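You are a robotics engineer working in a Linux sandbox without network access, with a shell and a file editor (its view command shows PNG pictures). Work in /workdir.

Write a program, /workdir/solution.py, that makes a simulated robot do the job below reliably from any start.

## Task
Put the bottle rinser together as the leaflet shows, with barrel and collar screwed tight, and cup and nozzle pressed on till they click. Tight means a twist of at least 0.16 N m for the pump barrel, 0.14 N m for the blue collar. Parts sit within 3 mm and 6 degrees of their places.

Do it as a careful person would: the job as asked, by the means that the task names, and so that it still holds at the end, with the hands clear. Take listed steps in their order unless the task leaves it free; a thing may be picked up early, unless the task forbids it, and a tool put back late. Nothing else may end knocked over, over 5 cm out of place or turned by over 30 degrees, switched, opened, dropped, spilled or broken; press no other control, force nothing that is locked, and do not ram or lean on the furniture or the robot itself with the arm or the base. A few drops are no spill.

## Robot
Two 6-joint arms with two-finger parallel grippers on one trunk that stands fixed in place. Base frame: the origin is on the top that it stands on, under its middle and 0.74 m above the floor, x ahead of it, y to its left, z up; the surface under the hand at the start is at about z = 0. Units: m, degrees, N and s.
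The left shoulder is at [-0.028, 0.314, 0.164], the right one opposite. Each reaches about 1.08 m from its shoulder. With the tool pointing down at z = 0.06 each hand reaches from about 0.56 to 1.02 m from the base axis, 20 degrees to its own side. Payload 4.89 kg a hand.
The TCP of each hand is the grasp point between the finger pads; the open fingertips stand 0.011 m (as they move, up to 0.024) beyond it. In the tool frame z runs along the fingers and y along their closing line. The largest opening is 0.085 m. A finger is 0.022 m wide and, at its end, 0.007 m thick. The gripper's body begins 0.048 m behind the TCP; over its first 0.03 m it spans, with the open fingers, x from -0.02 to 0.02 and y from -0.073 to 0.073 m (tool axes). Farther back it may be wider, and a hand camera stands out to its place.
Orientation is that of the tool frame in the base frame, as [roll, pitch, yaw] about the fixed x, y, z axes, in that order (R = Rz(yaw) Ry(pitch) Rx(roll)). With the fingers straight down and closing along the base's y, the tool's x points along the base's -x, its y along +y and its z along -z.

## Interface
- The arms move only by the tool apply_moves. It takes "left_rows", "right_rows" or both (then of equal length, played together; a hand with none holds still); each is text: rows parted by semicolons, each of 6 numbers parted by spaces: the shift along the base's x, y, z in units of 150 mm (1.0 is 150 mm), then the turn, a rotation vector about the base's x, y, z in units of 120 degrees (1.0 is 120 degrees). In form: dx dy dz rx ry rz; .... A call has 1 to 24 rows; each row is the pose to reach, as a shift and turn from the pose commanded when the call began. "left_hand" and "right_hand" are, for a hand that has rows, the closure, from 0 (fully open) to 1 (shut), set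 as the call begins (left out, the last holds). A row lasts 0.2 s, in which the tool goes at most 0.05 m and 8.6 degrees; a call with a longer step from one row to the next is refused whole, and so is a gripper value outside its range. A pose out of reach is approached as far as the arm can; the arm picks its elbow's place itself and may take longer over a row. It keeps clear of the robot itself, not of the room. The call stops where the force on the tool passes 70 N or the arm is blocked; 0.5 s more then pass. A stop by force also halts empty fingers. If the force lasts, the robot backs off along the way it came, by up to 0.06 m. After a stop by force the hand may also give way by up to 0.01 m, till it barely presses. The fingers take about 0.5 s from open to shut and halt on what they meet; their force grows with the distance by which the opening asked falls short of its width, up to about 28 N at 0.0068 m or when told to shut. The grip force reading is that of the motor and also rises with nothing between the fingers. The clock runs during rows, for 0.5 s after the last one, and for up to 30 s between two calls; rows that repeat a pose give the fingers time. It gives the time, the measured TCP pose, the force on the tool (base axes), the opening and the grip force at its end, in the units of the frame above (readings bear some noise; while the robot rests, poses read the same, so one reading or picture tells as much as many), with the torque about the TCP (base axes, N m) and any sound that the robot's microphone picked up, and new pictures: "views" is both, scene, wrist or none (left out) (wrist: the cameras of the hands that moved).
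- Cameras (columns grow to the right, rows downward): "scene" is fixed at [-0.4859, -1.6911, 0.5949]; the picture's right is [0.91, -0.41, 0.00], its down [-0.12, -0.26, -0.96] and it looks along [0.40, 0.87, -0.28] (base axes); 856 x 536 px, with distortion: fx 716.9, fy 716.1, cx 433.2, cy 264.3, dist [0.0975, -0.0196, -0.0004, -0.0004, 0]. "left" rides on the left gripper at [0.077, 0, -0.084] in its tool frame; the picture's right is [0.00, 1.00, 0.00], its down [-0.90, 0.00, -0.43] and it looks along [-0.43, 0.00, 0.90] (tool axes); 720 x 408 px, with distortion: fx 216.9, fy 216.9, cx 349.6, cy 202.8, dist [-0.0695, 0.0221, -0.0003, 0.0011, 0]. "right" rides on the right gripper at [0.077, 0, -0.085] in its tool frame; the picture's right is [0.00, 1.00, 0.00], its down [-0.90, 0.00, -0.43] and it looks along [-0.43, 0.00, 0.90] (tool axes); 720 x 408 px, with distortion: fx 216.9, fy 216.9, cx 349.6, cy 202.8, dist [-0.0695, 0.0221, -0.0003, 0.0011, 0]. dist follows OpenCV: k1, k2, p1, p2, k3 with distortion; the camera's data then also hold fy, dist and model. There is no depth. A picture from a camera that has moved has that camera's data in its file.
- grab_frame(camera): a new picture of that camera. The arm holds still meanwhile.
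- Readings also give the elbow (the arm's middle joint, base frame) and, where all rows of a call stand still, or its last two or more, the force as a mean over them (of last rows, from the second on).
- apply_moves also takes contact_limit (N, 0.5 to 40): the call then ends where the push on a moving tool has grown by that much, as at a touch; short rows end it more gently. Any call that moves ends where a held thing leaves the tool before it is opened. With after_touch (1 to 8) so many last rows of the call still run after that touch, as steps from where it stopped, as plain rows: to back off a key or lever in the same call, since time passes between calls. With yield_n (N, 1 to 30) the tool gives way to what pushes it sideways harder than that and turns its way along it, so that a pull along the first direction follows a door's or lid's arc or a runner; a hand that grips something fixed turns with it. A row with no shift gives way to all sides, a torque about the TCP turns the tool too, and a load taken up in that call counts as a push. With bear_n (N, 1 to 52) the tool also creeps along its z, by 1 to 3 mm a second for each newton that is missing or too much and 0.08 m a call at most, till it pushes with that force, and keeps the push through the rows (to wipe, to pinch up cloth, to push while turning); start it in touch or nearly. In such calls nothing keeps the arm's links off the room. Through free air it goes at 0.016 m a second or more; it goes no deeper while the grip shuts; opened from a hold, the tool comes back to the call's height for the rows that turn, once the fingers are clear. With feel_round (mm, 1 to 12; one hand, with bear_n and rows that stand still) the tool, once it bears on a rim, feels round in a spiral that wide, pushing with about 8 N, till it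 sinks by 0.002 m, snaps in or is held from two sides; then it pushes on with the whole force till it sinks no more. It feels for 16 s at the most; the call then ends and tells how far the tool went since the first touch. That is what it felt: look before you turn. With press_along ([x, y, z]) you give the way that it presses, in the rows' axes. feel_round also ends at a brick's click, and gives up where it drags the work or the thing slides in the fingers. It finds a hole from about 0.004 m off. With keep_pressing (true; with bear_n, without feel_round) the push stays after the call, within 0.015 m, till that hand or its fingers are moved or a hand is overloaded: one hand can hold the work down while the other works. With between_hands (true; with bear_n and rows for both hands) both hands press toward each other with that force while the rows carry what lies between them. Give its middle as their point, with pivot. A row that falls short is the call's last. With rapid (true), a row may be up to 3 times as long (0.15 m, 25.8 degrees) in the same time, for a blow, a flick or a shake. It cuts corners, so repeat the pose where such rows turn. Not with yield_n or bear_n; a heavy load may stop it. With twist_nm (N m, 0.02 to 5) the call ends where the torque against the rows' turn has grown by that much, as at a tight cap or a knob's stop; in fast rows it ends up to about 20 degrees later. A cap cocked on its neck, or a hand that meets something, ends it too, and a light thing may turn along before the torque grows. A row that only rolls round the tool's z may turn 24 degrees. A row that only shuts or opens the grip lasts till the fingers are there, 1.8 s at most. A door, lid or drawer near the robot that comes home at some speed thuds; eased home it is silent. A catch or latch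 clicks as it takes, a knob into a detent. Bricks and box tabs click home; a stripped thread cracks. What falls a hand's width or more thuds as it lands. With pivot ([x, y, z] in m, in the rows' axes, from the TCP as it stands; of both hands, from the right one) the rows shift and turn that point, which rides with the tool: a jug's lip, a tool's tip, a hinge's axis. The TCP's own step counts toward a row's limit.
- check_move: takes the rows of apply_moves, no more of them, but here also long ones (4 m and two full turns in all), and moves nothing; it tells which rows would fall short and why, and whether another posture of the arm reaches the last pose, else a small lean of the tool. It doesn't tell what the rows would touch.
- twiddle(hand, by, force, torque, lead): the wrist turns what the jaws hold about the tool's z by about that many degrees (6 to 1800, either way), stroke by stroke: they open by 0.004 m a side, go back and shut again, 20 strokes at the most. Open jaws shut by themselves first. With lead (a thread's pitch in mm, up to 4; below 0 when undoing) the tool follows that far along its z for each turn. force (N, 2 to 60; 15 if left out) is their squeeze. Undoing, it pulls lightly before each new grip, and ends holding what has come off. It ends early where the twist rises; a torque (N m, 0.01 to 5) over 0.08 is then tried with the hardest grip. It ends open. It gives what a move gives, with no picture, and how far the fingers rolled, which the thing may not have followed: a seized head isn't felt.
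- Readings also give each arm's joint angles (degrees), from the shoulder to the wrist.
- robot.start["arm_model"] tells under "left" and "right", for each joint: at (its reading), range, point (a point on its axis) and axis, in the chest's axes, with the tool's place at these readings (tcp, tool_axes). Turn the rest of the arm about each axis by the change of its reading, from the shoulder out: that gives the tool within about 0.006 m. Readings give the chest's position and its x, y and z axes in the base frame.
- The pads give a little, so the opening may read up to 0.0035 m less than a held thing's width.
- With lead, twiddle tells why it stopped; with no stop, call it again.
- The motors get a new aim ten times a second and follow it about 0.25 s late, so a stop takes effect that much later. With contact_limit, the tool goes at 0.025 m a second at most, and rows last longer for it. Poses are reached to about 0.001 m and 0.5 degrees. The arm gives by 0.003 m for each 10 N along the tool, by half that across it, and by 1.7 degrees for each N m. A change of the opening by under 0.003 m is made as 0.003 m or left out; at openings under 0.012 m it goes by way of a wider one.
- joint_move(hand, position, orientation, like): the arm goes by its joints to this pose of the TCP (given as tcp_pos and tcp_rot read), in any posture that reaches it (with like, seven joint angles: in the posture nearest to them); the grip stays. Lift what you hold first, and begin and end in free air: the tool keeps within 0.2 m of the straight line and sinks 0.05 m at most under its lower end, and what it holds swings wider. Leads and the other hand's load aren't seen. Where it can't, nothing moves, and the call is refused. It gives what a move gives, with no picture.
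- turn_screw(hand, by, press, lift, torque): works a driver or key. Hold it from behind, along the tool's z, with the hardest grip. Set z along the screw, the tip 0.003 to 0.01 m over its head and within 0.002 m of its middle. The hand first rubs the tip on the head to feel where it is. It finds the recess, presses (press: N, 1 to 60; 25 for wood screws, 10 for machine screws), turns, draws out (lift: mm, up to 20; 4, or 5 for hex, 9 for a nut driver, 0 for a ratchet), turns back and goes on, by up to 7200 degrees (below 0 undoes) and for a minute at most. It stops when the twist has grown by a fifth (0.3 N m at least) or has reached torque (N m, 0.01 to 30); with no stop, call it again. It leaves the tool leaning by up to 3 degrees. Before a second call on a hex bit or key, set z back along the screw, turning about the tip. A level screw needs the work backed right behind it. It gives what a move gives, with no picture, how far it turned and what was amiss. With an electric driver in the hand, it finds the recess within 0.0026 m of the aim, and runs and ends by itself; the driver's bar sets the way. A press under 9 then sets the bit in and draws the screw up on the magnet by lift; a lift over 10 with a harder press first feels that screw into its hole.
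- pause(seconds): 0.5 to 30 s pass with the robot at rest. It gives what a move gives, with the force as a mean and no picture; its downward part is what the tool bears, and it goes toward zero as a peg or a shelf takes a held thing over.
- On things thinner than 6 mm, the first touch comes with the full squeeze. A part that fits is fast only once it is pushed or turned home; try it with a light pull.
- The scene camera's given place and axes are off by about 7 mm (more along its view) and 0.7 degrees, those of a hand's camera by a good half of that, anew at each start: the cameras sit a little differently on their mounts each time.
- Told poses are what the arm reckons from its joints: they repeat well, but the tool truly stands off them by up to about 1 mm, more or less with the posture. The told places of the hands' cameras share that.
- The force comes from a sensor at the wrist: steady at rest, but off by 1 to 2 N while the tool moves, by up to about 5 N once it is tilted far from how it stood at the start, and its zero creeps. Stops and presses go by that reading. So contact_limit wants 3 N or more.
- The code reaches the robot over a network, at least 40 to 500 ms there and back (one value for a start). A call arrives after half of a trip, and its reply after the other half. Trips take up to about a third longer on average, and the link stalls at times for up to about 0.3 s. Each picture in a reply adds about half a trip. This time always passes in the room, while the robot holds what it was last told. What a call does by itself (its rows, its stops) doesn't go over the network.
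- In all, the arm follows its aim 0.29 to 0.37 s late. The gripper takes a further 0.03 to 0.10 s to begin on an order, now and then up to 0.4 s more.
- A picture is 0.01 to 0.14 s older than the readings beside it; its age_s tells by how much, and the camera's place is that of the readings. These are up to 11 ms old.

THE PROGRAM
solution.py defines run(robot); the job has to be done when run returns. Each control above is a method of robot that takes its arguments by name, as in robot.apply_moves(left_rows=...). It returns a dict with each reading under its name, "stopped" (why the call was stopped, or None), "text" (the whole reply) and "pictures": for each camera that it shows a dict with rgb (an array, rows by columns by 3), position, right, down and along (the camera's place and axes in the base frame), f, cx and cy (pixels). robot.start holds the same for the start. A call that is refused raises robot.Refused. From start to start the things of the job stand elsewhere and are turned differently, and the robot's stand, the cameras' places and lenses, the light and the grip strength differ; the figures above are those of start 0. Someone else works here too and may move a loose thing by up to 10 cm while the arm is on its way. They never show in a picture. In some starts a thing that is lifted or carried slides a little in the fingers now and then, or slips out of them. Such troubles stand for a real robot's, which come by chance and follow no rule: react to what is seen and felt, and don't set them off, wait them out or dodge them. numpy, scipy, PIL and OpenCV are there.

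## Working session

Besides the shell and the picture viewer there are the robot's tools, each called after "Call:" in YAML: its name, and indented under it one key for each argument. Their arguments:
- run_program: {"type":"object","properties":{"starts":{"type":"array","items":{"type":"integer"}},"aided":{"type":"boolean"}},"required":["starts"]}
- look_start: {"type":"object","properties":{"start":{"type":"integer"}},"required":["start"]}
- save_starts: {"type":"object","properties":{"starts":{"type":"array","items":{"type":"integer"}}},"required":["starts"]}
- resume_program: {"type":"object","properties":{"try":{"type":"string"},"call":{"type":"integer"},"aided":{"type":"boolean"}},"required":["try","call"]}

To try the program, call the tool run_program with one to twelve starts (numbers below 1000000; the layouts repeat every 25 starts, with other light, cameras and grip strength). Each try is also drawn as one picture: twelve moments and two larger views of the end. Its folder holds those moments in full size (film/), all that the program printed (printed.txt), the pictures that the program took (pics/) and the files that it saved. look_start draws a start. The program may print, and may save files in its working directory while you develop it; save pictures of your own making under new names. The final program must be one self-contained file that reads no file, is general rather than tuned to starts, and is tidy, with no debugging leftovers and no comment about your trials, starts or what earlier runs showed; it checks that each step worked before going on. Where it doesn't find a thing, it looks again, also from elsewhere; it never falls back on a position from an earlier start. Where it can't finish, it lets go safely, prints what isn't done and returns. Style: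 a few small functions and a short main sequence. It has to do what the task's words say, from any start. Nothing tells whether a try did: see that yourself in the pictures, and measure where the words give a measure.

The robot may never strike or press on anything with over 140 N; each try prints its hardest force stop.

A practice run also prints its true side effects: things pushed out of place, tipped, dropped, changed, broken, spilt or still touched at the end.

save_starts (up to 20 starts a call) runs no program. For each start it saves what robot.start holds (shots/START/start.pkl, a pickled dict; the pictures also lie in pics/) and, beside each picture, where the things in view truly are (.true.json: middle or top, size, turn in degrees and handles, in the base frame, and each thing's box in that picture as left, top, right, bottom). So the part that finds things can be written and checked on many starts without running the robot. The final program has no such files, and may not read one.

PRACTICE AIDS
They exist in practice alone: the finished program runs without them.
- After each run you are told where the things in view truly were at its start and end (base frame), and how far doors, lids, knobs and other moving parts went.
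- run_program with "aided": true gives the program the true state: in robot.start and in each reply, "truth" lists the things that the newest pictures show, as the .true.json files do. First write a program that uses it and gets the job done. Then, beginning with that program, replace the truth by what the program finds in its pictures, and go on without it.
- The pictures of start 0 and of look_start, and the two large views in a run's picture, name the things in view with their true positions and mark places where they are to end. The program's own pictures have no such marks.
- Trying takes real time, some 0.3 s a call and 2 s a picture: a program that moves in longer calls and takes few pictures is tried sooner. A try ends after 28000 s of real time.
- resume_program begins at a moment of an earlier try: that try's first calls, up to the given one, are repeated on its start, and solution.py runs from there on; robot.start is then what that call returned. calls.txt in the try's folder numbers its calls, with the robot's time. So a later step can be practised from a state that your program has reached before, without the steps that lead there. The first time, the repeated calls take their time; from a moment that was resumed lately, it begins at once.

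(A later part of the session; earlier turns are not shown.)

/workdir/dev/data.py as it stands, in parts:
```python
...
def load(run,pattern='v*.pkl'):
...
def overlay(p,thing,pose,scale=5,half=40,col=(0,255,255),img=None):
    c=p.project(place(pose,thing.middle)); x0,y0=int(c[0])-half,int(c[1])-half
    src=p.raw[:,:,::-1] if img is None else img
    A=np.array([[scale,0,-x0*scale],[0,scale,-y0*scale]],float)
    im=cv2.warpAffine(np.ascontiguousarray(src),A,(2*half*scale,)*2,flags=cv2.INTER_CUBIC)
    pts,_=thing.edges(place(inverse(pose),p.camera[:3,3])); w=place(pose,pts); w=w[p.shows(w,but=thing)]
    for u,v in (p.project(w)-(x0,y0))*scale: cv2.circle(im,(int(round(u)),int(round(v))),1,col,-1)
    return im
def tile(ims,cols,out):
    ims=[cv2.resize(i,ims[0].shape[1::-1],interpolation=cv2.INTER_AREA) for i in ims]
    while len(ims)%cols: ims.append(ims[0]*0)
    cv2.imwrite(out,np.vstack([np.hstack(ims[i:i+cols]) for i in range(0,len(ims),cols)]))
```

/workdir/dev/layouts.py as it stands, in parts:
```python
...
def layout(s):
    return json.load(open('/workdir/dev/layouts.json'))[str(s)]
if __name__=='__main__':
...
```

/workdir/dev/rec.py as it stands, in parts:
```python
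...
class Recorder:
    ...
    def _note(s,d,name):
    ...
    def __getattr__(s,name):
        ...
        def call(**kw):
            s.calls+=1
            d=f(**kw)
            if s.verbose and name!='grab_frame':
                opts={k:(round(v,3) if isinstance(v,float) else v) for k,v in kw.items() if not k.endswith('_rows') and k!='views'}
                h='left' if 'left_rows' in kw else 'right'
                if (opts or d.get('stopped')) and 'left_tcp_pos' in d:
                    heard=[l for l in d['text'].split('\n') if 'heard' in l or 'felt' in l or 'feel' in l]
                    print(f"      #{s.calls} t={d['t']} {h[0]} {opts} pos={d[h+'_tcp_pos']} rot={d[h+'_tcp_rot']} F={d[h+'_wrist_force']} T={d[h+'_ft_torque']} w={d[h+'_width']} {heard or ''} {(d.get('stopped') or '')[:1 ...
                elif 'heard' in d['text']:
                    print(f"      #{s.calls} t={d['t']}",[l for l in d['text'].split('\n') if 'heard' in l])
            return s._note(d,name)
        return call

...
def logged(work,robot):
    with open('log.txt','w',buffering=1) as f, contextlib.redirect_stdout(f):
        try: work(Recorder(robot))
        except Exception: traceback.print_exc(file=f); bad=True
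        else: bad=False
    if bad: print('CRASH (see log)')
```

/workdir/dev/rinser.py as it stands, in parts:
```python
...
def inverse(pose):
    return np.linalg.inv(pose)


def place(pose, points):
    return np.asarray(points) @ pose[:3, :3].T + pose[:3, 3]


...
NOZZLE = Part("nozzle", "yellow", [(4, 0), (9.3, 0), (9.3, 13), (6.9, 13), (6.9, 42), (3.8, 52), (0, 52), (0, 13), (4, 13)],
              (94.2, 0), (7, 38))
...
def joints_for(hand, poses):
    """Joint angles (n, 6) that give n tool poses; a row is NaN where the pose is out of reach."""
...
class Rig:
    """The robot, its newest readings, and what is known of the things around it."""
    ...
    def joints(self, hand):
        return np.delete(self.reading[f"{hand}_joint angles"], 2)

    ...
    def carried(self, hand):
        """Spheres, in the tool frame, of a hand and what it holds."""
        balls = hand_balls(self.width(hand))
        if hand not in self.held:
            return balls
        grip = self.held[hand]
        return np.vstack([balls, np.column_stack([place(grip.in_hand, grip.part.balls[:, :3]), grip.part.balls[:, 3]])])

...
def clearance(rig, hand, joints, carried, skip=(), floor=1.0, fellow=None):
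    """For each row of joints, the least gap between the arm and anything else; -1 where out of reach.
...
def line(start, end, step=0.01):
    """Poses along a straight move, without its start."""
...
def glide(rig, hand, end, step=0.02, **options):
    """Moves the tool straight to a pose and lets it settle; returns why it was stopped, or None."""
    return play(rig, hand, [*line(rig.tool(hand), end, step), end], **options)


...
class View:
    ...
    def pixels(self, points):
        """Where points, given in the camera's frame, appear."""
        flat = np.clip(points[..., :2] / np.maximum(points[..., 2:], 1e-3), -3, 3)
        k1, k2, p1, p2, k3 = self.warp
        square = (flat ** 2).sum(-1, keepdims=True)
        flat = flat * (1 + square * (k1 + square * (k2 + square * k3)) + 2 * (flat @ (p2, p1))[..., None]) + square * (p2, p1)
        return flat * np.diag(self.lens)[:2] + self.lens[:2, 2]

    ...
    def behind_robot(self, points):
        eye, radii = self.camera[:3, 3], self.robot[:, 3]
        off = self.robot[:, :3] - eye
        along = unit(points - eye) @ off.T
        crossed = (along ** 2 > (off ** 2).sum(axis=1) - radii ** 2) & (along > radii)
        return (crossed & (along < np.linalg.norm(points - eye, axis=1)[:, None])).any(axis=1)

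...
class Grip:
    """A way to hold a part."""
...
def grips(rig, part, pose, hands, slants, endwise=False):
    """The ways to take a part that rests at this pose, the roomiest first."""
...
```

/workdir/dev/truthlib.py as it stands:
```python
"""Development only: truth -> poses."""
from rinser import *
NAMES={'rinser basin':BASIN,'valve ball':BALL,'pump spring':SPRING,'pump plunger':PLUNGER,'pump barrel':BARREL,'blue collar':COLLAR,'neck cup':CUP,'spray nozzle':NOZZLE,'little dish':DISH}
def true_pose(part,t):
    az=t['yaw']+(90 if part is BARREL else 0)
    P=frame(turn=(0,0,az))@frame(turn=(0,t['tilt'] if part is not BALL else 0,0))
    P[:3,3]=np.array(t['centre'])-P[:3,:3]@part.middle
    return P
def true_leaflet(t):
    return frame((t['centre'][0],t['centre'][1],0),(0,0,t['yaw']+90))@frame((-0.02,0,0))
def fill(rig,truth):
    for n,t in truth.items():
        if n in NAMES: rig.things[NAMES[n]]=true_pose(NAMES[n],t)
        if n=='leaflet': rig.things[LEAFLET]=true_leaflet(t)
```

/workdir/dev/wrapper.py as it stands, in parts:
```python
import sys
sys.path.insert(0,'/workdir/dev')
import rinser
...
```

View /tmp/sc.png

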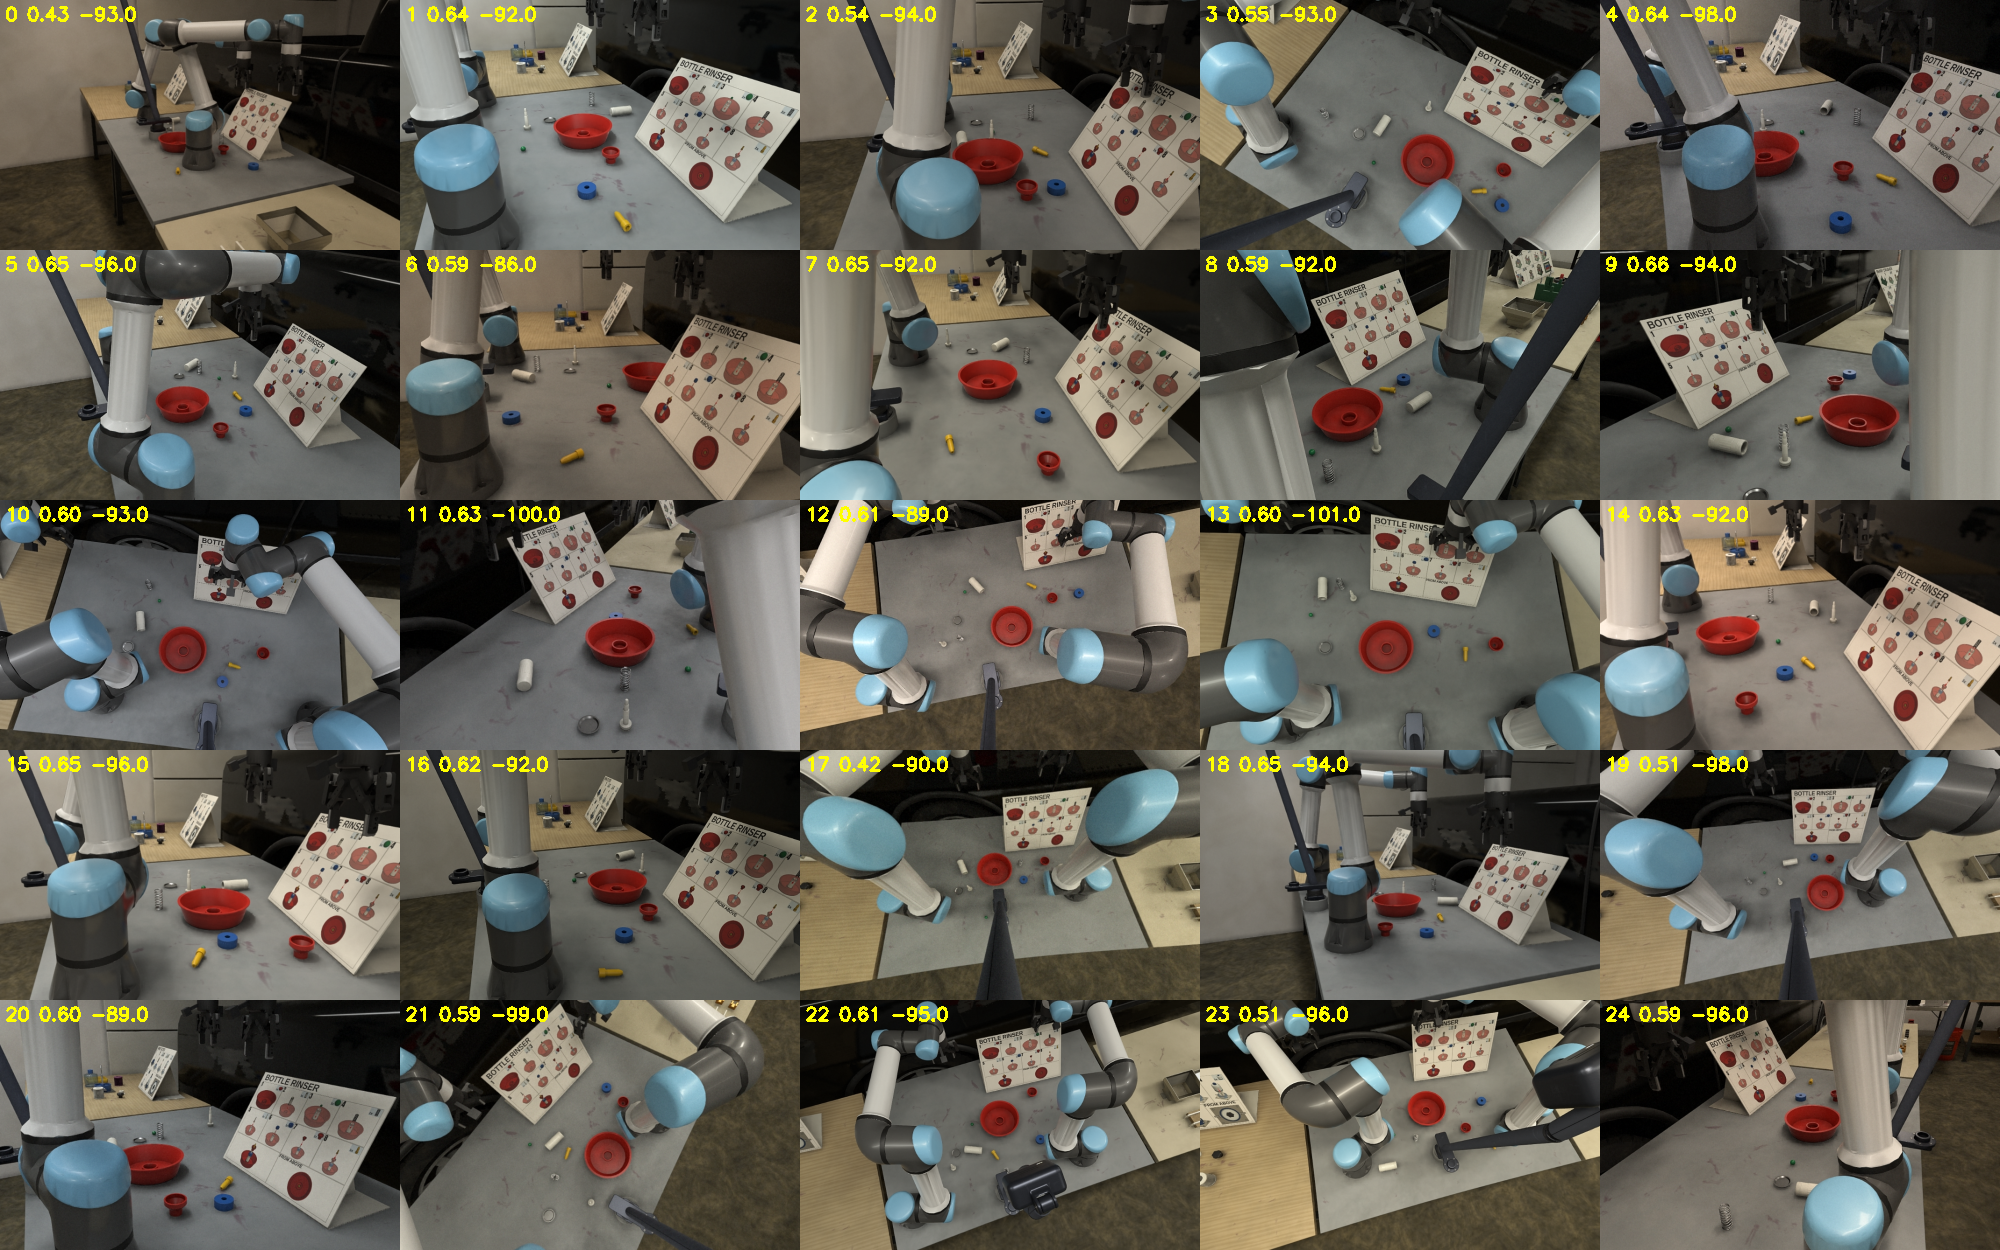

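```bash
cd /workdir/dev; export OMP_NUM_THREADS=1; cat > /tmp/ortho.py <<'E'
import sys; sys.path.insert(0,'/workdir/dev')
import glob,json,cv2,numpy as np,pickle
from data import *
L=json.load(open('layouts.json'))
runs={}
for r in sorted(glob.glob('/workdir/runs/01[345]_start*')): runs[int(r.split('start')[-1])%25]=r
print(sorted(runs))
S=200 # px per m
xs=np.arange(0.95,-0.55,-1/S); ys=np.arange(1.0,-1.0,-1/S)
G=np.stack([*np.meshgrid(xs,ys,indexing='ij'),np.zeros((len(xs),len(ys)))],-1)
tiles=[]
for s in range(25):
    ims=[]
    if s in runs:
        rig,pics=load(runs[s],'v00*.pkl')
        for p in pics:
            loc=M.place(M.inverse(p.camera),G); px=p.pixels(loc).astype(np.float32)
            ok=(loc[...,2]>0.05)&(px>=0).all(-1)&(px<p.size-1).all(-1)&(np.abs(loc[...,:2]/loc[...,2:]).max(-1)<2)
            ok&=~p.behind_robot(G.reshape(-1,3)).reshape(ok.shape)
            im=cv2.remap(p.raw[:,:,::-1].astype(np.float32),px,None,cv2.INTER_LINEAR); im[~ok]=np.nan; ims.append(im)
        im=np.nan_to_num(np.nanmedian(ims,0)).astype(np.uint8)
    else: im=np.zeros(G.shape,np.uint8)
    im=np.ascontiguousarray(im)
    P=lambda x,y:(int((1-y)*S),int((0.95-x)*S))
    lf=L[str(s)]['leaflet']['centre']
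    for x in (0,.5,.76): cv2.line(im,P(x,1),P(x,-1),(0,200,0),1)
    for y in (.68,-.68): cv2.line(im,P(.95,y),P(-.55,y),(0,200,0),1)
    cv2.circle(im,P(*lf[:2]),3,(255,0,255),-1)
    cv2.putText(im,str(s),(5,20),0,.7,(0,255,255),2); tiles.append(im)
tile(tiles,5,'/tmp/ortho.png')
E
python /tmp/ortho.py 2>&1 | grep -v Warn | tail -3
```

```text
  im=np.nan_to_num(np.nanmedian(ims,0)).astype(np.uint8)
[0, 1, 2, 3, 4, 5, 6, 7, 8, 9, 10, 11, 12, 13, 14, 15, 16, 17, 18, 23]
```

View /tmp/ortho.png

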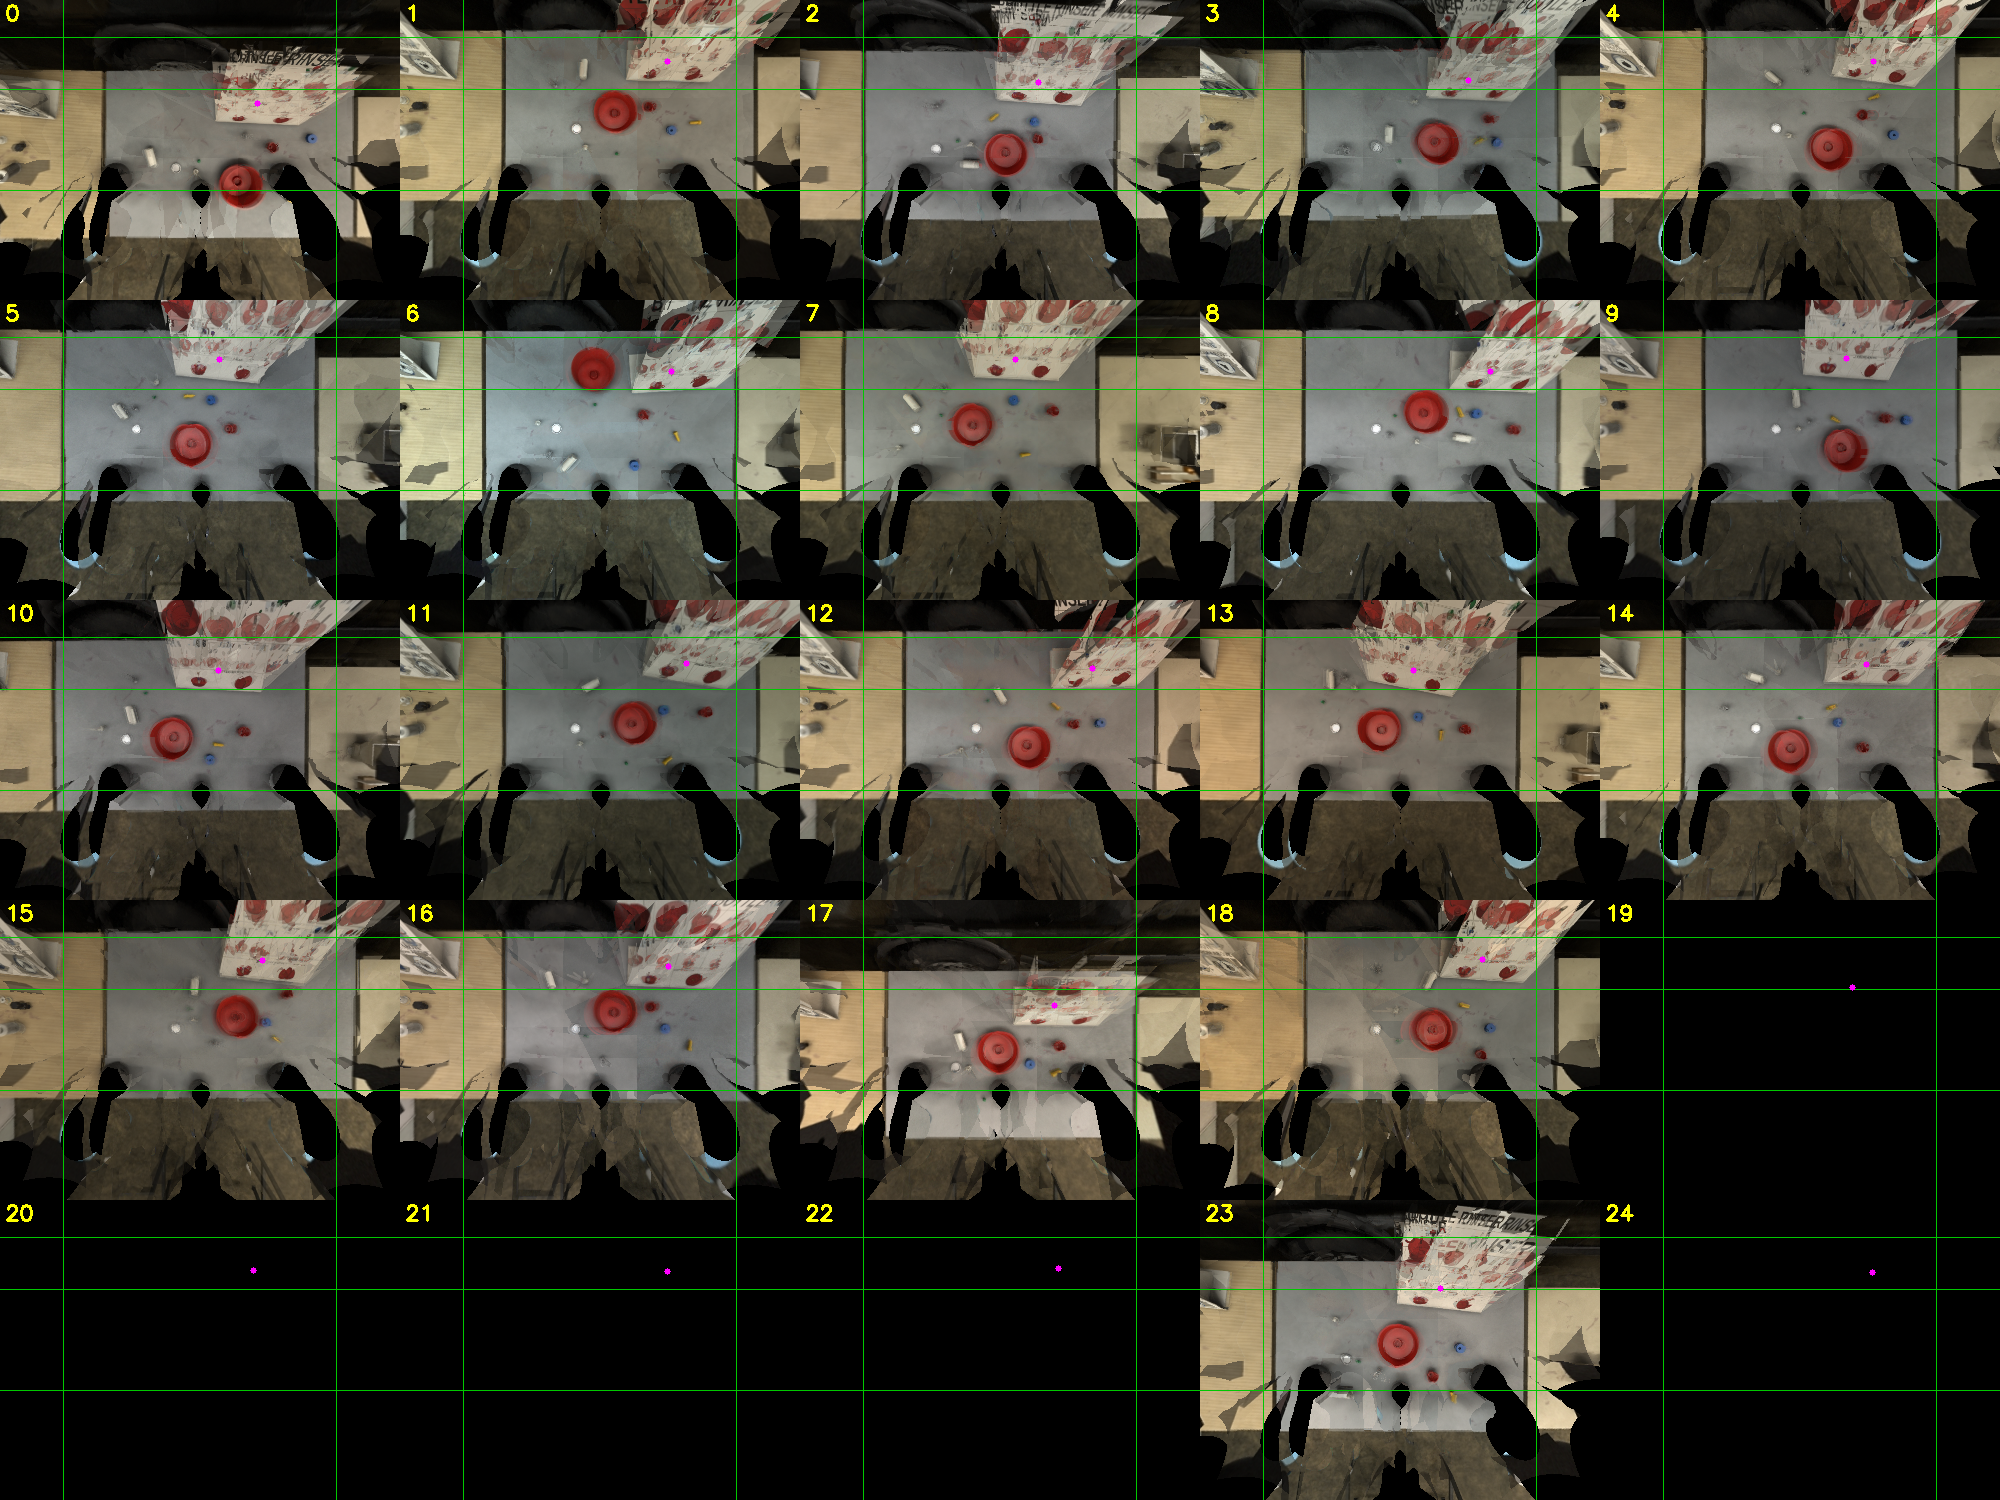

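```bash
cd /workdir; awk '/^face 0.56 0.28/{c++} c==1' runs/015_start58/log.txt | cut -c1-250 | sed -n '18,110p'
```

```text
move barrel right ['left', 'right'] slant 33 0.058 (array([ 0.4  ,  0.155, -0.   ]), 0)
      #100 t=252.2 r {'right_hand': 0.318} pos=[0.3645, 0.2123, 0.0951] rot=[-179.8, -33.0, -59.9] F=[1.1, -0.9, 0.3] T=[0.14, 0.13, -0.04] w=0.0583  
      [v030 #102]
      [v031 #104]
review ball 0 0.82 [1.6 0.9 0. ] 0
review barrel 0 0.78 [ 0.  -0.7  0. ] 90
      #106 t=266.8 r {'contact_limit': 5} pos=[0.3869, 0.1743, 0.028] rot=[-179.8, -33.1, -60.4] F=[0.8, -0.9, 0.4] T=[0.15, 0.11, -0.02] w=0.0583  
      #108 t=269.1 r {'right_hand': 1.0} pos=[0.3858, 0.174, 0.0283] rot=[179.6, -33.0, -59.6] F=[1.3, -0.7, 1.2] T=[0.16, 0.17, -0.07] w=0.0328  
      [v032 #113]
grip barrel [0.27 0.3  0.27 0.11 0.11 0.2  0.18 0.21 0.18 0.18 0.24] -18.6 [-15.1   0.   17.8]
Trying again: the barrel has slid in the fingers.
      [v033 #116]
grip barrel [0.43 0.33 0.33 0.35 0.33 0.3  0.12 0.21 0.12 0.13 0.11] -0.3 [-2.2 -0.   2.2]
      #118 t=288.7 r {'contact_limit': 3} pos=[0.3907, 0.1638, 0.0751] rot=[-180.0, 38.3, 140.5] F=[1.5, -1.0, 1.2] T=[0.17, 0.16, -0.02] w=0.0332  stopped in row 8 (right hand): the force on the tool changed by as much as was asked; the commanded 
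set down barrel [-0.1  0.6  4.6]
      #119 t=289.8 r {'right_hand': 0.459} pos=[0.3907, 0.1638, 0.075] rot=[-180.0, 38.3, 140.5] F=[1.5, -0.9, 0.5] T=[0.16, 0.17, -0.03] w=0.046  
move barrel right ['left', 'right'] slant 0 0.058 None
move barrel right ['left', 'right'] slant 0 0.058 None
      #122 t=295.9 r {'right_hand': 0.318} pos=[0.4006, 0.155, 0.1533] rot=[-179.9, -0.2, 120.0] F=[0.4, -0.2, -0.3] T=[0.02, 0.05, -0.01] w=0.0581  
      [v034 #124]
      [v035 #126]
review ball 0 0.74 [-0. -0.  0.] 0
review barrel 0 0.85 [-11.7  11.6 -25. ] 90
      [v036 #128]
review barrel 0 0.59 [-13.6  11.5   0. ] 90
face 0.58 0.36
move barrel right ['left', 'right'] slant 33 0.058 (array([ 0.4  ,  0.155, -0.   ]), 0)
      #131 t=320.8 r {'right_hand': 0.318} pos=[0.323, 0.2211, 0.0947] rot=[179.6, -33.3, -39.7] F=[1.2, -1.2, 0.7] T=[0.19, 0.17, -0.01] w=0.0581  
      [v037 #133]
      [v038 #135]
review barrel 0 0.57 [ 21.3 -18.5   0. ] 90
      [v039 #139]
review ball 0 0.47 [ 0.2 -0.6 -0. ] 0
review barrel 0 0.48 [-7.3  6.9  0. ] 90
move barrel right ['left', 'right'] slant 33 0.058 (array([ 0.4  ,  0.155, -0.   ]), 0)
      #142 t=346.9 r {'right_hand': 0.318} pos=[0.3371, 0.2093, 0.0948] rot=[-179.7, 32.8, 140.3] F=[1.4, -0.8, 0.3] T=[0.14, 0.19, -0.04] w=0.0581  
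      [v040 #144]
      [v041 #146]
review barrel 0 0.72 [-1.1  0.1  0. ] 90
face 0.79 2.81
      #148 t=361.1 r {'contact_limit': 5} pos=[0.37, 0.1814, 0.0276] rot=[179.9, 33.3, 140.0] F=[1.0, -0.8, 0.5] T=[0.14, 0.14, -0.03] w=0.0581  
      #150 t=363.9 r {'right_hand': 1.0} pos=[0.3694, 0.1825, 0.0276] rot=[-180.0, 32.9, 139.8] F=[1.5, -0.7, 0.6] T=[0.15, 0.19, -0.03] w=0.0332  
      [v042 #155]
grip barrel [0.73 0.2  0.19 0.24 0.24 0.56 0.49 0.38 0.26 0.26 0.17] 1.6 [0.2 0.  2.8]
      #157 t=379.7 r {'contact_limit': 3} pos=[0.3898, 0.1585, 0.0683] rot=[-179.8, -57.4, -19.9] F=[2.0, -2.0, 1.3] T=[0.25, 0.21, 0.12] w=0.0328  stopped in row 9 (right hand): the force on the tool changed by as much as was asked; the commanded 
set down barrel [-0.3  0.2  2.1]
      #158 t=380.8 r {'right_hand': 0.459} pos=[0.3899, 0.1585, 0.0683] rot=[-179.8, -57.4, -20.4] F=[1.8, -2.1, 0.7] T=[0.25, 0.18, 0.14] w=0.046  
move barrel right ['left', 'right'] slant 0 0.058 None
      #162 t=389.9 r {'right_hand': 0.318} pos=[0.4, 0.1553, 0.1537] rot=[-179.7, 0.1, -45.0] F=[0.5, 0.2, -0.2] T=[-0.04, 0.05, 0.0] w=0.0581  
      [v043 #164]
      [v044 #166]
review ball 0 0.84 [-0.1 -0.1  0. ] 0
review barrel 0 0.63 [ 2.9 -1.1  0.3] 180
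face 0.89 3.02
      #168 t=404.2 r {'contact_limit': 5} pos=[0.403, 0.1539, 0.074] rot=[180.0, -0.1, -44.8] F=[0.3, 0.3, -0.1] T=[-0.04, 0.01, -0.01] w=0.0581  
      #170 t=406.4 r {'right_hand': 1.0} pos=[0.4031, 0.1539, 0.0743] rot=[180.0, -0.1, -45.3] F=[0.1, 0.1, 0.2] T=[-0.01, -0.02, -0.02] w=0.0332  
      [v045 #173]
review basin 0 0.71 [1.6 6.8 0. ] 0
      [v046 #175]
review basin 0 0.7 [-0.6  0.5  0. ] 0
grip barrel [0.58 0.37 0.22 0.34 0.37 0.53 0.49 0.38 0.33 0.24 0.25] 0.2 [0.6 0.  2. ]
      #178 t=419.3 r {'contact_limit': 3.5} pos=[0.3845, -0.1151, 0.0931] rot=[179.9, -0.2, 12.1] F=[-0.2, 0.1, -0.3] T=[0.0, -0.12, -0.02] w=0.0328  stopped in row 5 (right hand): the force on the tool changed by as much as was asked; the commanded 
lowered barrel True 4.8
      #179 t=421.1 r {'bear_n': 8} pos=[0.3846, -0.1151, 0.093] rot=[179.9, -0.2, 12.1] F=[-2.0, -1.2, 7.4] T=[0.0, -0.03, -0.02] w=0.0328  
      #181 t=423.2 r {'contact_limit': 3.5} pos=[0.3846, -0.115, 0.093] rot=[179.9, -0.2, 12.1] F=[-0.1, 0.2, 0.0] T=[0.02, -0.11, -0.03] w=0.0328  stopped in row 2 (right hand): the force on the tool changed by as much as was asked; the commanded 
lowered barrel True 4.7
      #182 t=440.5 r {'bear_n': 8, 'feel_round': 4} pos=[0.385, -0.1152, 0.0926] rot=[179.9, -0.1, 10.8] F=[1.0, 0.8, 6.4] T=[-0.04, -0.1, 0.01] w=0.0328  
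      #184 t=442.5 r {'contact_limit': 3.5} pos=[0.3843, -0.1154, 0.0926] rot=[179.9, -0.2, 11.8] F=[0.6, 0.7, 0.3] T=[-0.07, -0.04, -0.01] w=0.0328  stopped in row 2 (right hand): the force on the tool changed by as much as was asked; the commanded 
lowered barrel True 4.3
      #185 t=459.8 r {'bear_n': 8, 'feel_round': 6} pos=[0.3826, -0.1217, 0.0922] rot=[179.9, -0.2, 11.7] F=[4.9, -1.3, 8.4] T=[-0.1, -0.02, 0.0] w=0.0328  
      #187 t=462.0 r {'contact_limit': 3.5} pos=[0.3806, -0.1214, 0.0924] rot=[-180.0, -0.1, 11.7] F=[0.9, 0.2, 0.6] T=[0.02, -0.13, -0.05] w=0.0328  stopped in row 2 (right hand): the force on the tool changed by as much as was asked; the commanded 
lowered barrel True 4.1
Trying again: the barrel does not go in.
      [v047 #191]
grip barrel [0.82 0.32 0.19 0.36 0.26 0.66 0.57 0.39 0.42 0.34 0.33] -0.7 [0.6 0.  1.8]
      #193 t=477.0 r {'contact_limit': 3} pos=[0.4016, 0.1551, 0.0958] rot=[-179.4, -0.2, 119.6] F=[0.4, 0.9, 1.1] T=[-0.06, 0.19, -0.05] w=0.0332  stopped in row 3 (right hand): the force on the tool changed by as much as was asked; the commanded 
set down barrel [ 1.7  0.  21.8]
      #194 t=478.1 r {'right_hand': 0.459} pos=[0.4006, 0.1544, 0.0946] rot=[179.8, -0.1, 119.6] F=[0.2, 0.3, 0.4] T=[-0.04, 0.0, 0.0] w=0.046  
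move barrel right ['left', 'right'] slant 0 0.058 None
      #197 t=483.1 r {'right_hand': 0.318} pos=[0.3998, 0.155, 0.1536] rot=[179.9, -0.1, 120.1] F=[0.1, 0.4, -0.3] T=[-0.04, -0.01, -0.01] w=0.0581  
      [v048 #199]
      [v049 #201]
review ball 0 0.72 [-0.3  0.5  0. ] 0
review barrel 0 0 None None
review barrel 0.13 0 None None
      [v050 #203]
spot barrel 0 None
      [v051 #207]
      [v052 #210]
      [v053 #213]
      [v054 #215]
      [v055 #218]
      [v056 #221]
```

```bash
cd /workdir/dev; cat inhand.py truthlib.py; export OMP_NUM_THREADS=1; python inhand.py 015_start58 2>&1 | tail -20
```

```text
"""Development only: true vs believed pose of held parts."""
import sys
from data import *
INV={v:k for k,v in NAMES.items()}
for run in sys.argv[1:]:
    rig,pics=load(run); out=[]
    for p in pics:
        for h,g in p.rig.held.items():
            t=p.fresh.get(INV[g.part])
            if not t or h!=p.hand: out.append(f"{os.path.basename(p.file)[1:4]} {g.part.name} ?"); continue
            P=p.tool@g.in_hand; d=p.tool[:3,:3].T@(np.array(t['centre'])-place(P,g.part.middle))*1000
            out.append(f"{os.path.basename(p.file)[1:4]} {g.part.name} {d.round(0).astype(int).tolist()} t{(t['tilt']-lean(P)) if g.part is not BALL else 0:.0f}")
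    print(run[-2:],' | '.join(out).replace(', ',','))
"""Development only: truth -> poses."""
from rinser import *
NAMES={'rinser basin':BASIN,'valve ball':BALL,'pump spring':SPRING,'pump plunger':PLUNGER,'pump barrel':BARREL,'blue collar':COLLAR,'neck cup':CUP,'spray nozzle':NOZZLE,'little dish':DISH}
def true_pose(part,t):
    az=t['yaw']+(90 if part is BARREL else 0)
    P=frame(turn=(0,0,az))@frame(turn=(0,t['tilt'] if part is not BALL else 0,0))
    P[:3,3]=np.array(t['centre'])-P[:3,:3]@part.middle
    return P
def true_leaflet(t):
    return frame((t['centre'][0],t['centre'][1],0),(0,0,t['yaw']+90))@frame((-0.02,0,0))
def fill(rig,truth):
    for n,t in truth.items():
        if n in NAMES: rig.things[NAMES[n]]=true_pose(NAMES[n],t)
        if n=='leaflet': rig.things[LEAFLET]=true_leaflet(t)
58 024 nozzle [1,-1,1] t1 | 028 barrel [0,0,-1] t-1 | 032 barrel [-16,1,19] t40 | 033 barrel [-10,0,11] t22 | 042 barrel [0,1,1] t2 | 045 barrel [0,0,5] t-0 | 046 barrel [0,0,5] t1 | 047 barrel [0,0,3] t-0
```

```bash
cd /workdir; for s in 57 59 61 63 65 66; do echo "=== $s"; grep -v '^      ' runs/015_start$s/log.txt | grep -E 'Trying|Stopped|put together|face|lowered|press|0\.13 ' | cut -c1-120 | tr '\n' ';' | sed 's/lowered/L/g'; echo; done; cd dev; export OMP_NUM_THREADS=1; python inhand.py 015_start57 015_start59 015_start61 015_start63 015_start65 015_start66
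```

```text
=== 57
review dish 0.13 0.25 [1.5 4.3 0. ] 0;face 0.58 0.69;review dish 0.13 0.33 [-0.3 -8.7  0. ] 0;face 0.58 0.63;review dish 0.13 0.38 [-1.  -8.8  0. ] 0;face 0.58 0.62;review dish 0.13 0.32 [-0.6 -9.3  0. ] 0;face 0.58 0.65;review dish 0.13 0.4 [-1.1 -9.1  0. ] 0;face 0.58 0.65;review dish 0.13 0.4 [-1.1 -9.4  0. ] 0;face 0.58 0.68;review dish 0.13 0.27 [-4.8 -1.6 -0. ] 0;face 0.58 0.62;review dish 0.13 0.27 [-4.7 -1.7 -0. ] 0;face 0.58 0.6;Trying again: the barrel could not be stood ready.;review dish 0.13 0.33 [-0.4 -7.9  0. ] 0;face 0.58 0.63;review dish 0.13 0.35 [-0.1 -8.6  0. ] 0;face 0.61 0.72;face 0.7 0.25;review dish 0.13 0.26 [-1.9  1.7  0. ] 0;face 0.58 0.66;review dish 0.13 0.26 [-3.6 -0.1  0. ] 0;face 0.59 0.69;review dish 0.13 0.27 [-4.3 -2.3  0. ] 0;face 0.58 0.63;review dish 0.13 0.34 [-0.3 -8.3  0. ] 0;face 0.58 0.64;review dish 0.13 0.39 [-0.5 -9.3  0. ] 0;face 0.58 0.74;face 0.72 0.28;review dish 0.13 0.27 [ 1.8  3.5 -0. ] 0;face 0.62 0.73;face 0.69 0.27;Trying again: the barrel could not be stood ready.;review dish 0.13 0.24 [-2.2  1.2  0. ] 0;face 0.58 0.67;review dish 0.13 0.36 [-0.2 -9.   0. ] 0;face 0.58 0.67;review dish 0.13 0.38 [ 0.1 -8.5 -0. ] 0;face 0.58 0.66;review dish 0.13 0.34 [-0.8 -8.7  0. ] 0;face 0.58 0.64;review dish 0.13 0.27 [-3.  -0.4  0. ] 0;face 0.58 0.7;face 0.73 0.27;review dish 0.13 0.28 [-1.7  1.9  0. ] 0;face 0.58 0.66;review dish 0.13 0.36 [-0.7 -8.5  0. ] 0;review spring 0.13 0.25 [ 13.6  -8.2 -17. ] 90;face 0.55 1.8;face 0.78 2.97;Trying again: the barrel could not be stood ready.;face 0.9 3.0;L barrel True 2.1;review dish 0.13 0.43 [-4. -3.  0.] 0;L ball False 0.2;L spring False -0.7;L plunger True 0.1;L collar True 0.6;L cup True -0.1;press cup 12 False 1.5;press cup 24 True -5.1;L nozzle True 8.1;L nozzle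 True 3.3;L nozzle True -1.0;The rinser is put together.;
=== 59
Trying again: the nozzle is not in the fingers.;review spring 0.13 0.44 [ -4.2 -13.5 -17. ] 90;face 0.77 3.06;review dish 0.13 0.36 [2.6 0.7 0. ] 0;face 0.9 2.56;grip barrel [0.8  0.13 0.17 0.31 0.39 0.52 0.42 0.32 0.34 0.33 0.37] 0.1 [-0.5  0.  -0.5];L barrel True -0.3;L ball False 0.6;Trying again: the spring has slid in the fingers.;grip spring [0.57 0.35 0.32 0.45 0.41 0.42 0.4  0.26 0.26 0.13 0.17] -6.3 [-7.3  0.   1.3];Trying again: the spring has slid in the fingers.;L spring False -0.2;review dish 0.13 0.3 [2.2 1.3 0. ] 0;L plunger True 0.0;L collar True 0.3;L cup True -0.3;press cup 12 False 1.4;press cup 24 True 0.0;L nozzle True 7.5;L nozzle True 3.5;L nozzle True -1.4;The rinser is put together.;
=== 61
review dish 0.13 0.34 [-0.2  2.9 -0. ] 0;review barrel 0.13 0.7 [ 51.  -53.7   0. ] 90;face 0.77 2.95;face 0.9 3.63;L barrel True 0.1;L ball False -0.1;review dish 0.13 0.21 [-3.1  2.9  0. ] 0;L spring False 0.6;review dish 0 0.13 [-0.4  4.   0. ] 0;review dish 0.13 0.13 [-0.4  4.   0. ] 0;L plunger True 15.2;L plunger True 0.1;L collar True 0.2;L cup True -0.5;press cup 12 False 1.4;press cup 24 True 0.3;L nozzle True 7.0;L nozzle True 3.3;L nozzle True 1.7;press nozzle 12 False 3.5;press nozzle 24 True -0.3;The rinser is put together.;
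=== 63
review spring 0.13 0.43 [-8.5  0.4 -0. ] 0;review spring 0.13 0.41 [-3.  2. -0.] 0;face 0.79 3.14;face 0.89 2.3;L barrel True -0.4;review dish 0.13 0.37 [ 2.8  6.6 -0. ] 0;L ball False 0.2;L spring False 0.4;L plunger True 0.2;L collar True 0.1;L cup True -0.5;press cup 12 False 1.2;press cup 24 False -5.8;press cup 34 True -19.0;L nozzle True 7.0;L nozzle True 3.0;L nozzle True 0.3;press nozzle 12 True -0.4;The rinser is put together.;
=== 65
review barrel 0.13 0.29 [-0.6  0.3  0. ] 90;face 0.55 0.28;face 0.77 1.35;face 0.91 3.18;L barrel True 0.5;review dish 0.13 0.43 [0.1 0.9 0. ] 0;L ball False 0.8;L spring False 0.4;review dish 0.13 0.22 [-0.   0.3  0. ] 0;L plunger True 0.2;L collar True 0.4;L cup True -0.4;press cup 12 False 1.3;press cup 24 True 0.1;L nozzle True 7.5;L nozzle True 3.1;L nozzle True -0.2;The rinser is put together.;
=== 66
grip nozzle [0.71 0.42 0.29 0.51 0.26 0.52 0.22 0.2  0.13 0.16 0.11] 0.4 [-0.9 -0.   0.1];face 0.55 2.37;face 0.77 2.43;review dish 0.13 0.36 [ 0.3 -0.8  0. ] 0;face 0.9 2.3;L barrel True -0.0;review dish 0.13 0.11 [20.   9.8  0. ] 0;L ball False -0.1;L spring False 0.5;L plunger True 0.3;L collar True 0.4;L cup True -0.1;press cup 12 False 1.5;press cup 24 True -3.2;L nozzle True 6.0;L nozzle True 3.0;L nozzle True 0.5;press nozzle 12 True -0.4;The rinser is put together.;
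57 025 nozzle [0,0,0] t-0 | 028 plunger [0,1,-1] t-0 | 098 barrel [0,0,0] t0 | 102 barrel [0,0,1] t-0 | 105 barrel [1,0,0] t-0 | 109 ball [-1,0,0] t0 | 114 spring [0,0,-1] t-0 | 119 plunger [0,0,1] t-0 | 123 collar [0,0,1] t-0 | 127 cup [0,-1,0] t-0 | 131 nozzle [0,0,0] t-0
59 030 nozzle [0,0,0] t1 | 034 barrel [1,0,0] t-2 | 038 barrel [1,0,2] t-0 | 041 barrel [0,1,0] t-0 | 045 ball [0,0,0] t0 | 050 spring [1,0,0] t-0 | 051 spring [-2,0,-1] t9 | 052 spring [1,0,-2] t2 | 055 spring [1,0,3] t-0 | 060 plunger [-1,0,0] t-0 | 064 collar [0,0,0] t-0 | 068 cup [0,0,0] t-0 | 072 nozzle [0,0,0] t-0
61 025 nozzle [2,0,-1] t-6 | 028 nozzle [-1,0,0] t1 | 035 barrel [-1,0,1] t0 | 038 barrel [0,0,0] t-0 | 039 barrel [1,0,-1] t-0 | 043 ball [0,0,0] t0 | 048 spring [0,-1,-1] t-0 | 053 plunger [0,0,0] t-0 | 057 collar [0,0,0] t1 | 061 cup [0,0,0] t-0 | 065 nozzle [0,0,0] t-0
63 025 nozzle [-1,0,0] t-0 | 029 barrel [-1,1,-1] t-0 | 032 barrel [0,0,-1] t-0 | 036 ball [0,0,0] t0 | 041 spring [0,1,-1] t-0 | 046 plunger [0,0,0] t-0 | 050 collar [0,-1,0] t-0 | 054 cup [0,0,0] t-0 | 058 nozzle [1,0,-1] t-0
65 025 nozzle [1,2,-1] t-0 | 028 nozzle [0,-1,1] t-0 | 032 barrel [1,-1,1] t-0 | 036 barrel [0,1,1] t-0 | 039 barrel [1,0,0] t-0 | 043 ball [0,0,0] t0 | 048 spring [-1,-1,-1] t-0 | 053 plunger [-1,-1,0] t-0 | 057 collar [1,1,0] t-0 | 061 cup [0,0,0] t-0 | 065 nozzle [1,-1,0] t-0
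66 025 nozzle [1,2,1] t1 | 029 barrel [0,0,1] t-0 | 032 barrel [0,1,0] t-0 | 033 barrel [0,0,0] t-0 | 037 ball [1,0,0] t0 | 042 spring [0,0,2] t-0 | 047 plunger [1,1,0] t-0 | 051 collar [0,0,0] t-0 | 055 cup [1,0,0] t-0 | 059 nozzle [1,-1,0] t-0
```

```bash
cd /workdir/dev; export OMP_NUM_THREADS=1; cat > /tmp/faces.py <<'E'
import sys,re; sys.path.insert(0,'/workdir/dev')
from data import *
ims=[]
for run in sorted(glob.glob('/workdir/runs/01[45]_start*')):
    last=None; prev=None; n=0
    lines=open(run+'/log.txt').read().split('\n')
    for i,l in enumerate(lines):
        m=re.match(r'\s+\[v(\d+)',l)
        if m: last=m.group(1)
        if (l.startswith('face 0.5') or l.startswith('face 0.6') or l.startswith('Trying again: the barrel is not where')) and n<1:
            n+=1
            rig,pics=load(run,f'v{last}_*.pkl'); p=pics[0]
            T=true_pose(BARREL,p.truth['pump barrel'])
            im=overlay(p,BARREL,T,scale=3,half=55,col=(0,0,255))
            cv2.putText(im,run[-2:]+' v'+last+' '+l[:16],(3,14),0,.5,(0,255,255),1); ims.append(im)
tile(ims,5,'/tmp/faces.png')
E
python /tmp/faces.py
```

```text
(no output)
```

View /tmp/faces.png

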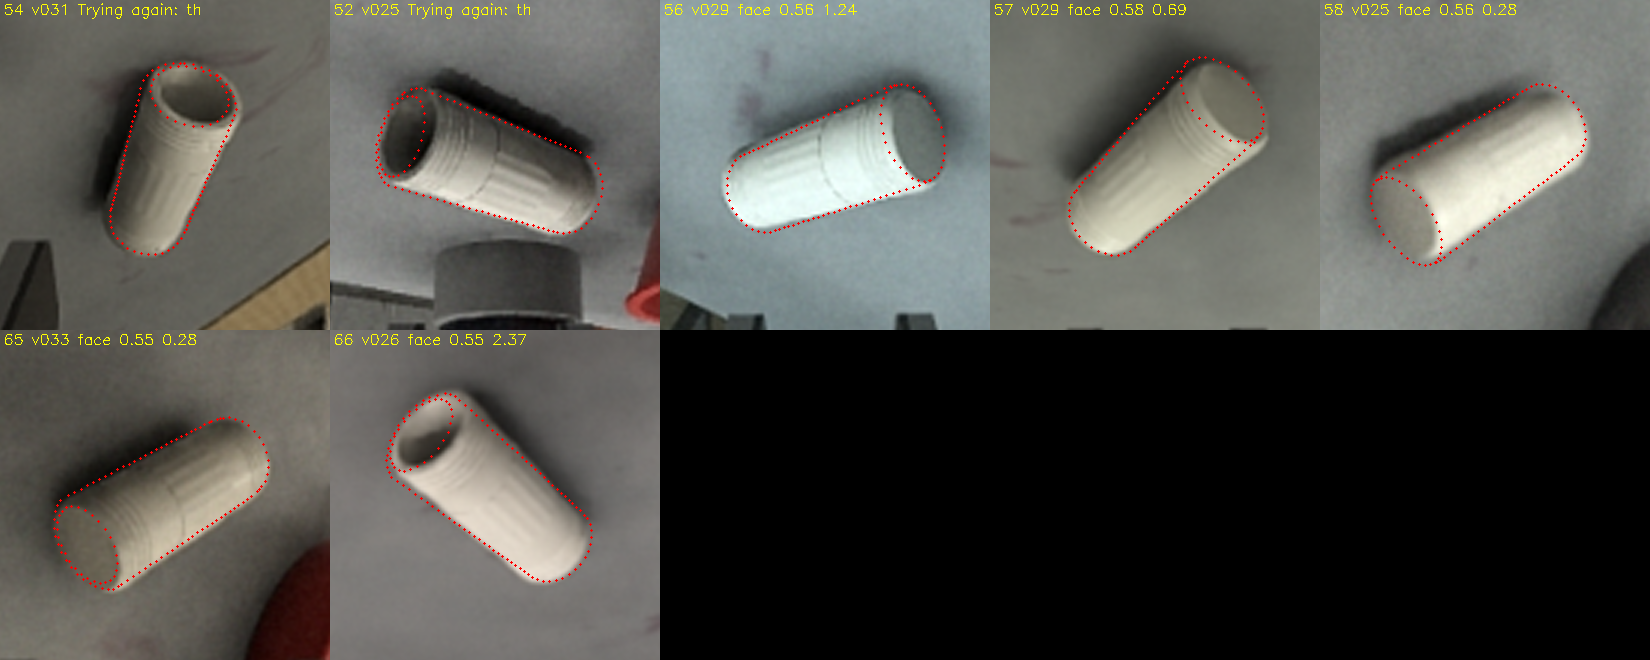

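```bash
cd /workdir; cat > dev/resume.py <<'E'
"""Development only: rebuilds a Rig from a recorded picture, for resume_program."""
import sys,glob,pickle
sys.path.insert(0,'/workdir/dev')
import rinser as M
def rig_from(robot,run,v):
    run='/workdir/runs/'+run
    recs=[pickle.load(open(f,'rb')) for f in sorted(glob.glob(run+'/v00[12]_*_.pkl'))]
    now=robot.start
    robot.start=dict(recs[0]['read'],pictures={x['cam']:x for x in recs})
    rig=M.Rig(robot); robot.rig=rig; rig.reading=now
    st=pickle.load(open(glob.glob(run+f'/v{v:03d}_*.pkl')[0],'rb'))['state']; N={t.name:t for t in M.THINGS}
    rig.things={N[k]:p for k,p in st['things'].items()}; rig.mounts=st['mounts']; rig.fitted=[N[k] for k in st['fitted']]
    rig.held={h:M.Grip(h,N[n],ih,ih,w,w+.024) for h,(n,ih,w) in st['held'].items()}
    return rig
E
python - <<'E'
import sys; sys.path.insert(0,'/workdir/dev')
s=open('/workdir/dev/rec.py').read()
s=s.replace("""            return s._note(d,name)
        return call""","""                odd=[l for l in d['text'].split('\\n') if any(w in l for w in ('short','reach','itself','clear'))]
                if odd: print(f"NOTE #{s.calls} t={d.get('t')}",odd)
            return s._note(d,name)
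        return call""")
open('/workdir/dev/rec.py','w').write(s)
E
grep -n '\[v0' runs/015_start53/log.txt | tail -3; grep -c . runs/015_start53/calls.txt; sed -n '100,112p' runs/015_start53/calls.txt
cat > solution.py <<'E'
import sys
sys.path.insert(0,'/workdir/dev')
from rinser import *
from rec import logged
from resume import rig_from
def work(robot):
    rig=rig_from(robot,'015_start50',30)
    print(rig.reading['text'])
    grip=grips(rig,NOZZLE,rig.things[NOZZLE],['right'],[55])[0]
    tool=grip.tool(grip.taken_from)
    print(tool.round(3),joints_for('right',tool))
    glide(rig,'right',tool,0.005)
    print(rig.reading['text'])
    print(clearance(rig,'right',rig.joints('right'),rig.carried('right'),skip=[NOZZLE]))
def run(robot): logged(work,robot)
E
```

```text
54:      [v026 #93]
55:      [v027 #95]
60:      [v028 #104]
122
100 266.1 s apply_moves
101 267.3 s apply_moves
102 273.1 s apply_moves
103 274.4 s apply_moves
104 275.5 s apply_moves
105 277.3 s apply_moves
106 280.2 s apply_moves
107 281.6 s apply_moves
108 284.5 s apply_moves
109 288.0 s apply_moves
110 291.5 s apply_moves
111 294.5 s apply_moves
112 295.6 s apply_moves
```

Call:
resume_program:
  try: "015_start50"
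  call: 84

```text
start 50: the program ran to its end; ended at 252 s after 1 calls; force stops 0; side effects: none; picture: runs/016_start50/film.png
truly, at the start (base frame, m): rinser basin middle [0.049, -0.182, 0.026], turned -106.0 degrees; pump spring middle [0.275, -0.22, 0.03], turned -16.0 degrees; pump plunger middle [0.096, 0.022, 0.041], turned 71.0 degrees; pump barrel middle [0.173, 0.241, 0.017], turned 110.0 degrees; blue collar middle [0.26, -0.553, 0.01], turned -150.0 degrees; neck cup middle [0.221, -0.348, 0.018], turned 131.0 degrees; spray nozzle middle [-0.054, -0.462, 0.008], turned 70.0 degrees; leaflet middle [0.432, -0.289, 0.133], turned -93.0 degrees
truly, at the end (base frame, m): rinser basin middle [0.049, -0.182, 0.026], turned -106.0 degrees; pump spring middle [0.275, -0.22, 0.03], turned -16.0 degrees; pump plunger middle [0.096, 0.022, 0.041], turned 71.0 degrees; pump barrel middle [0.173, 0.241, 0.017], turned 110.0 degrees; blue collar middle [0.26, -0.553, 0.01], turned -150.0 degrees; neck cup middle [0.221, -0.348, 0.018], turned 131.0 degrees; spray nozzle middle [-0.054, -0.462, 0.008], turned 70.0 degrees
```

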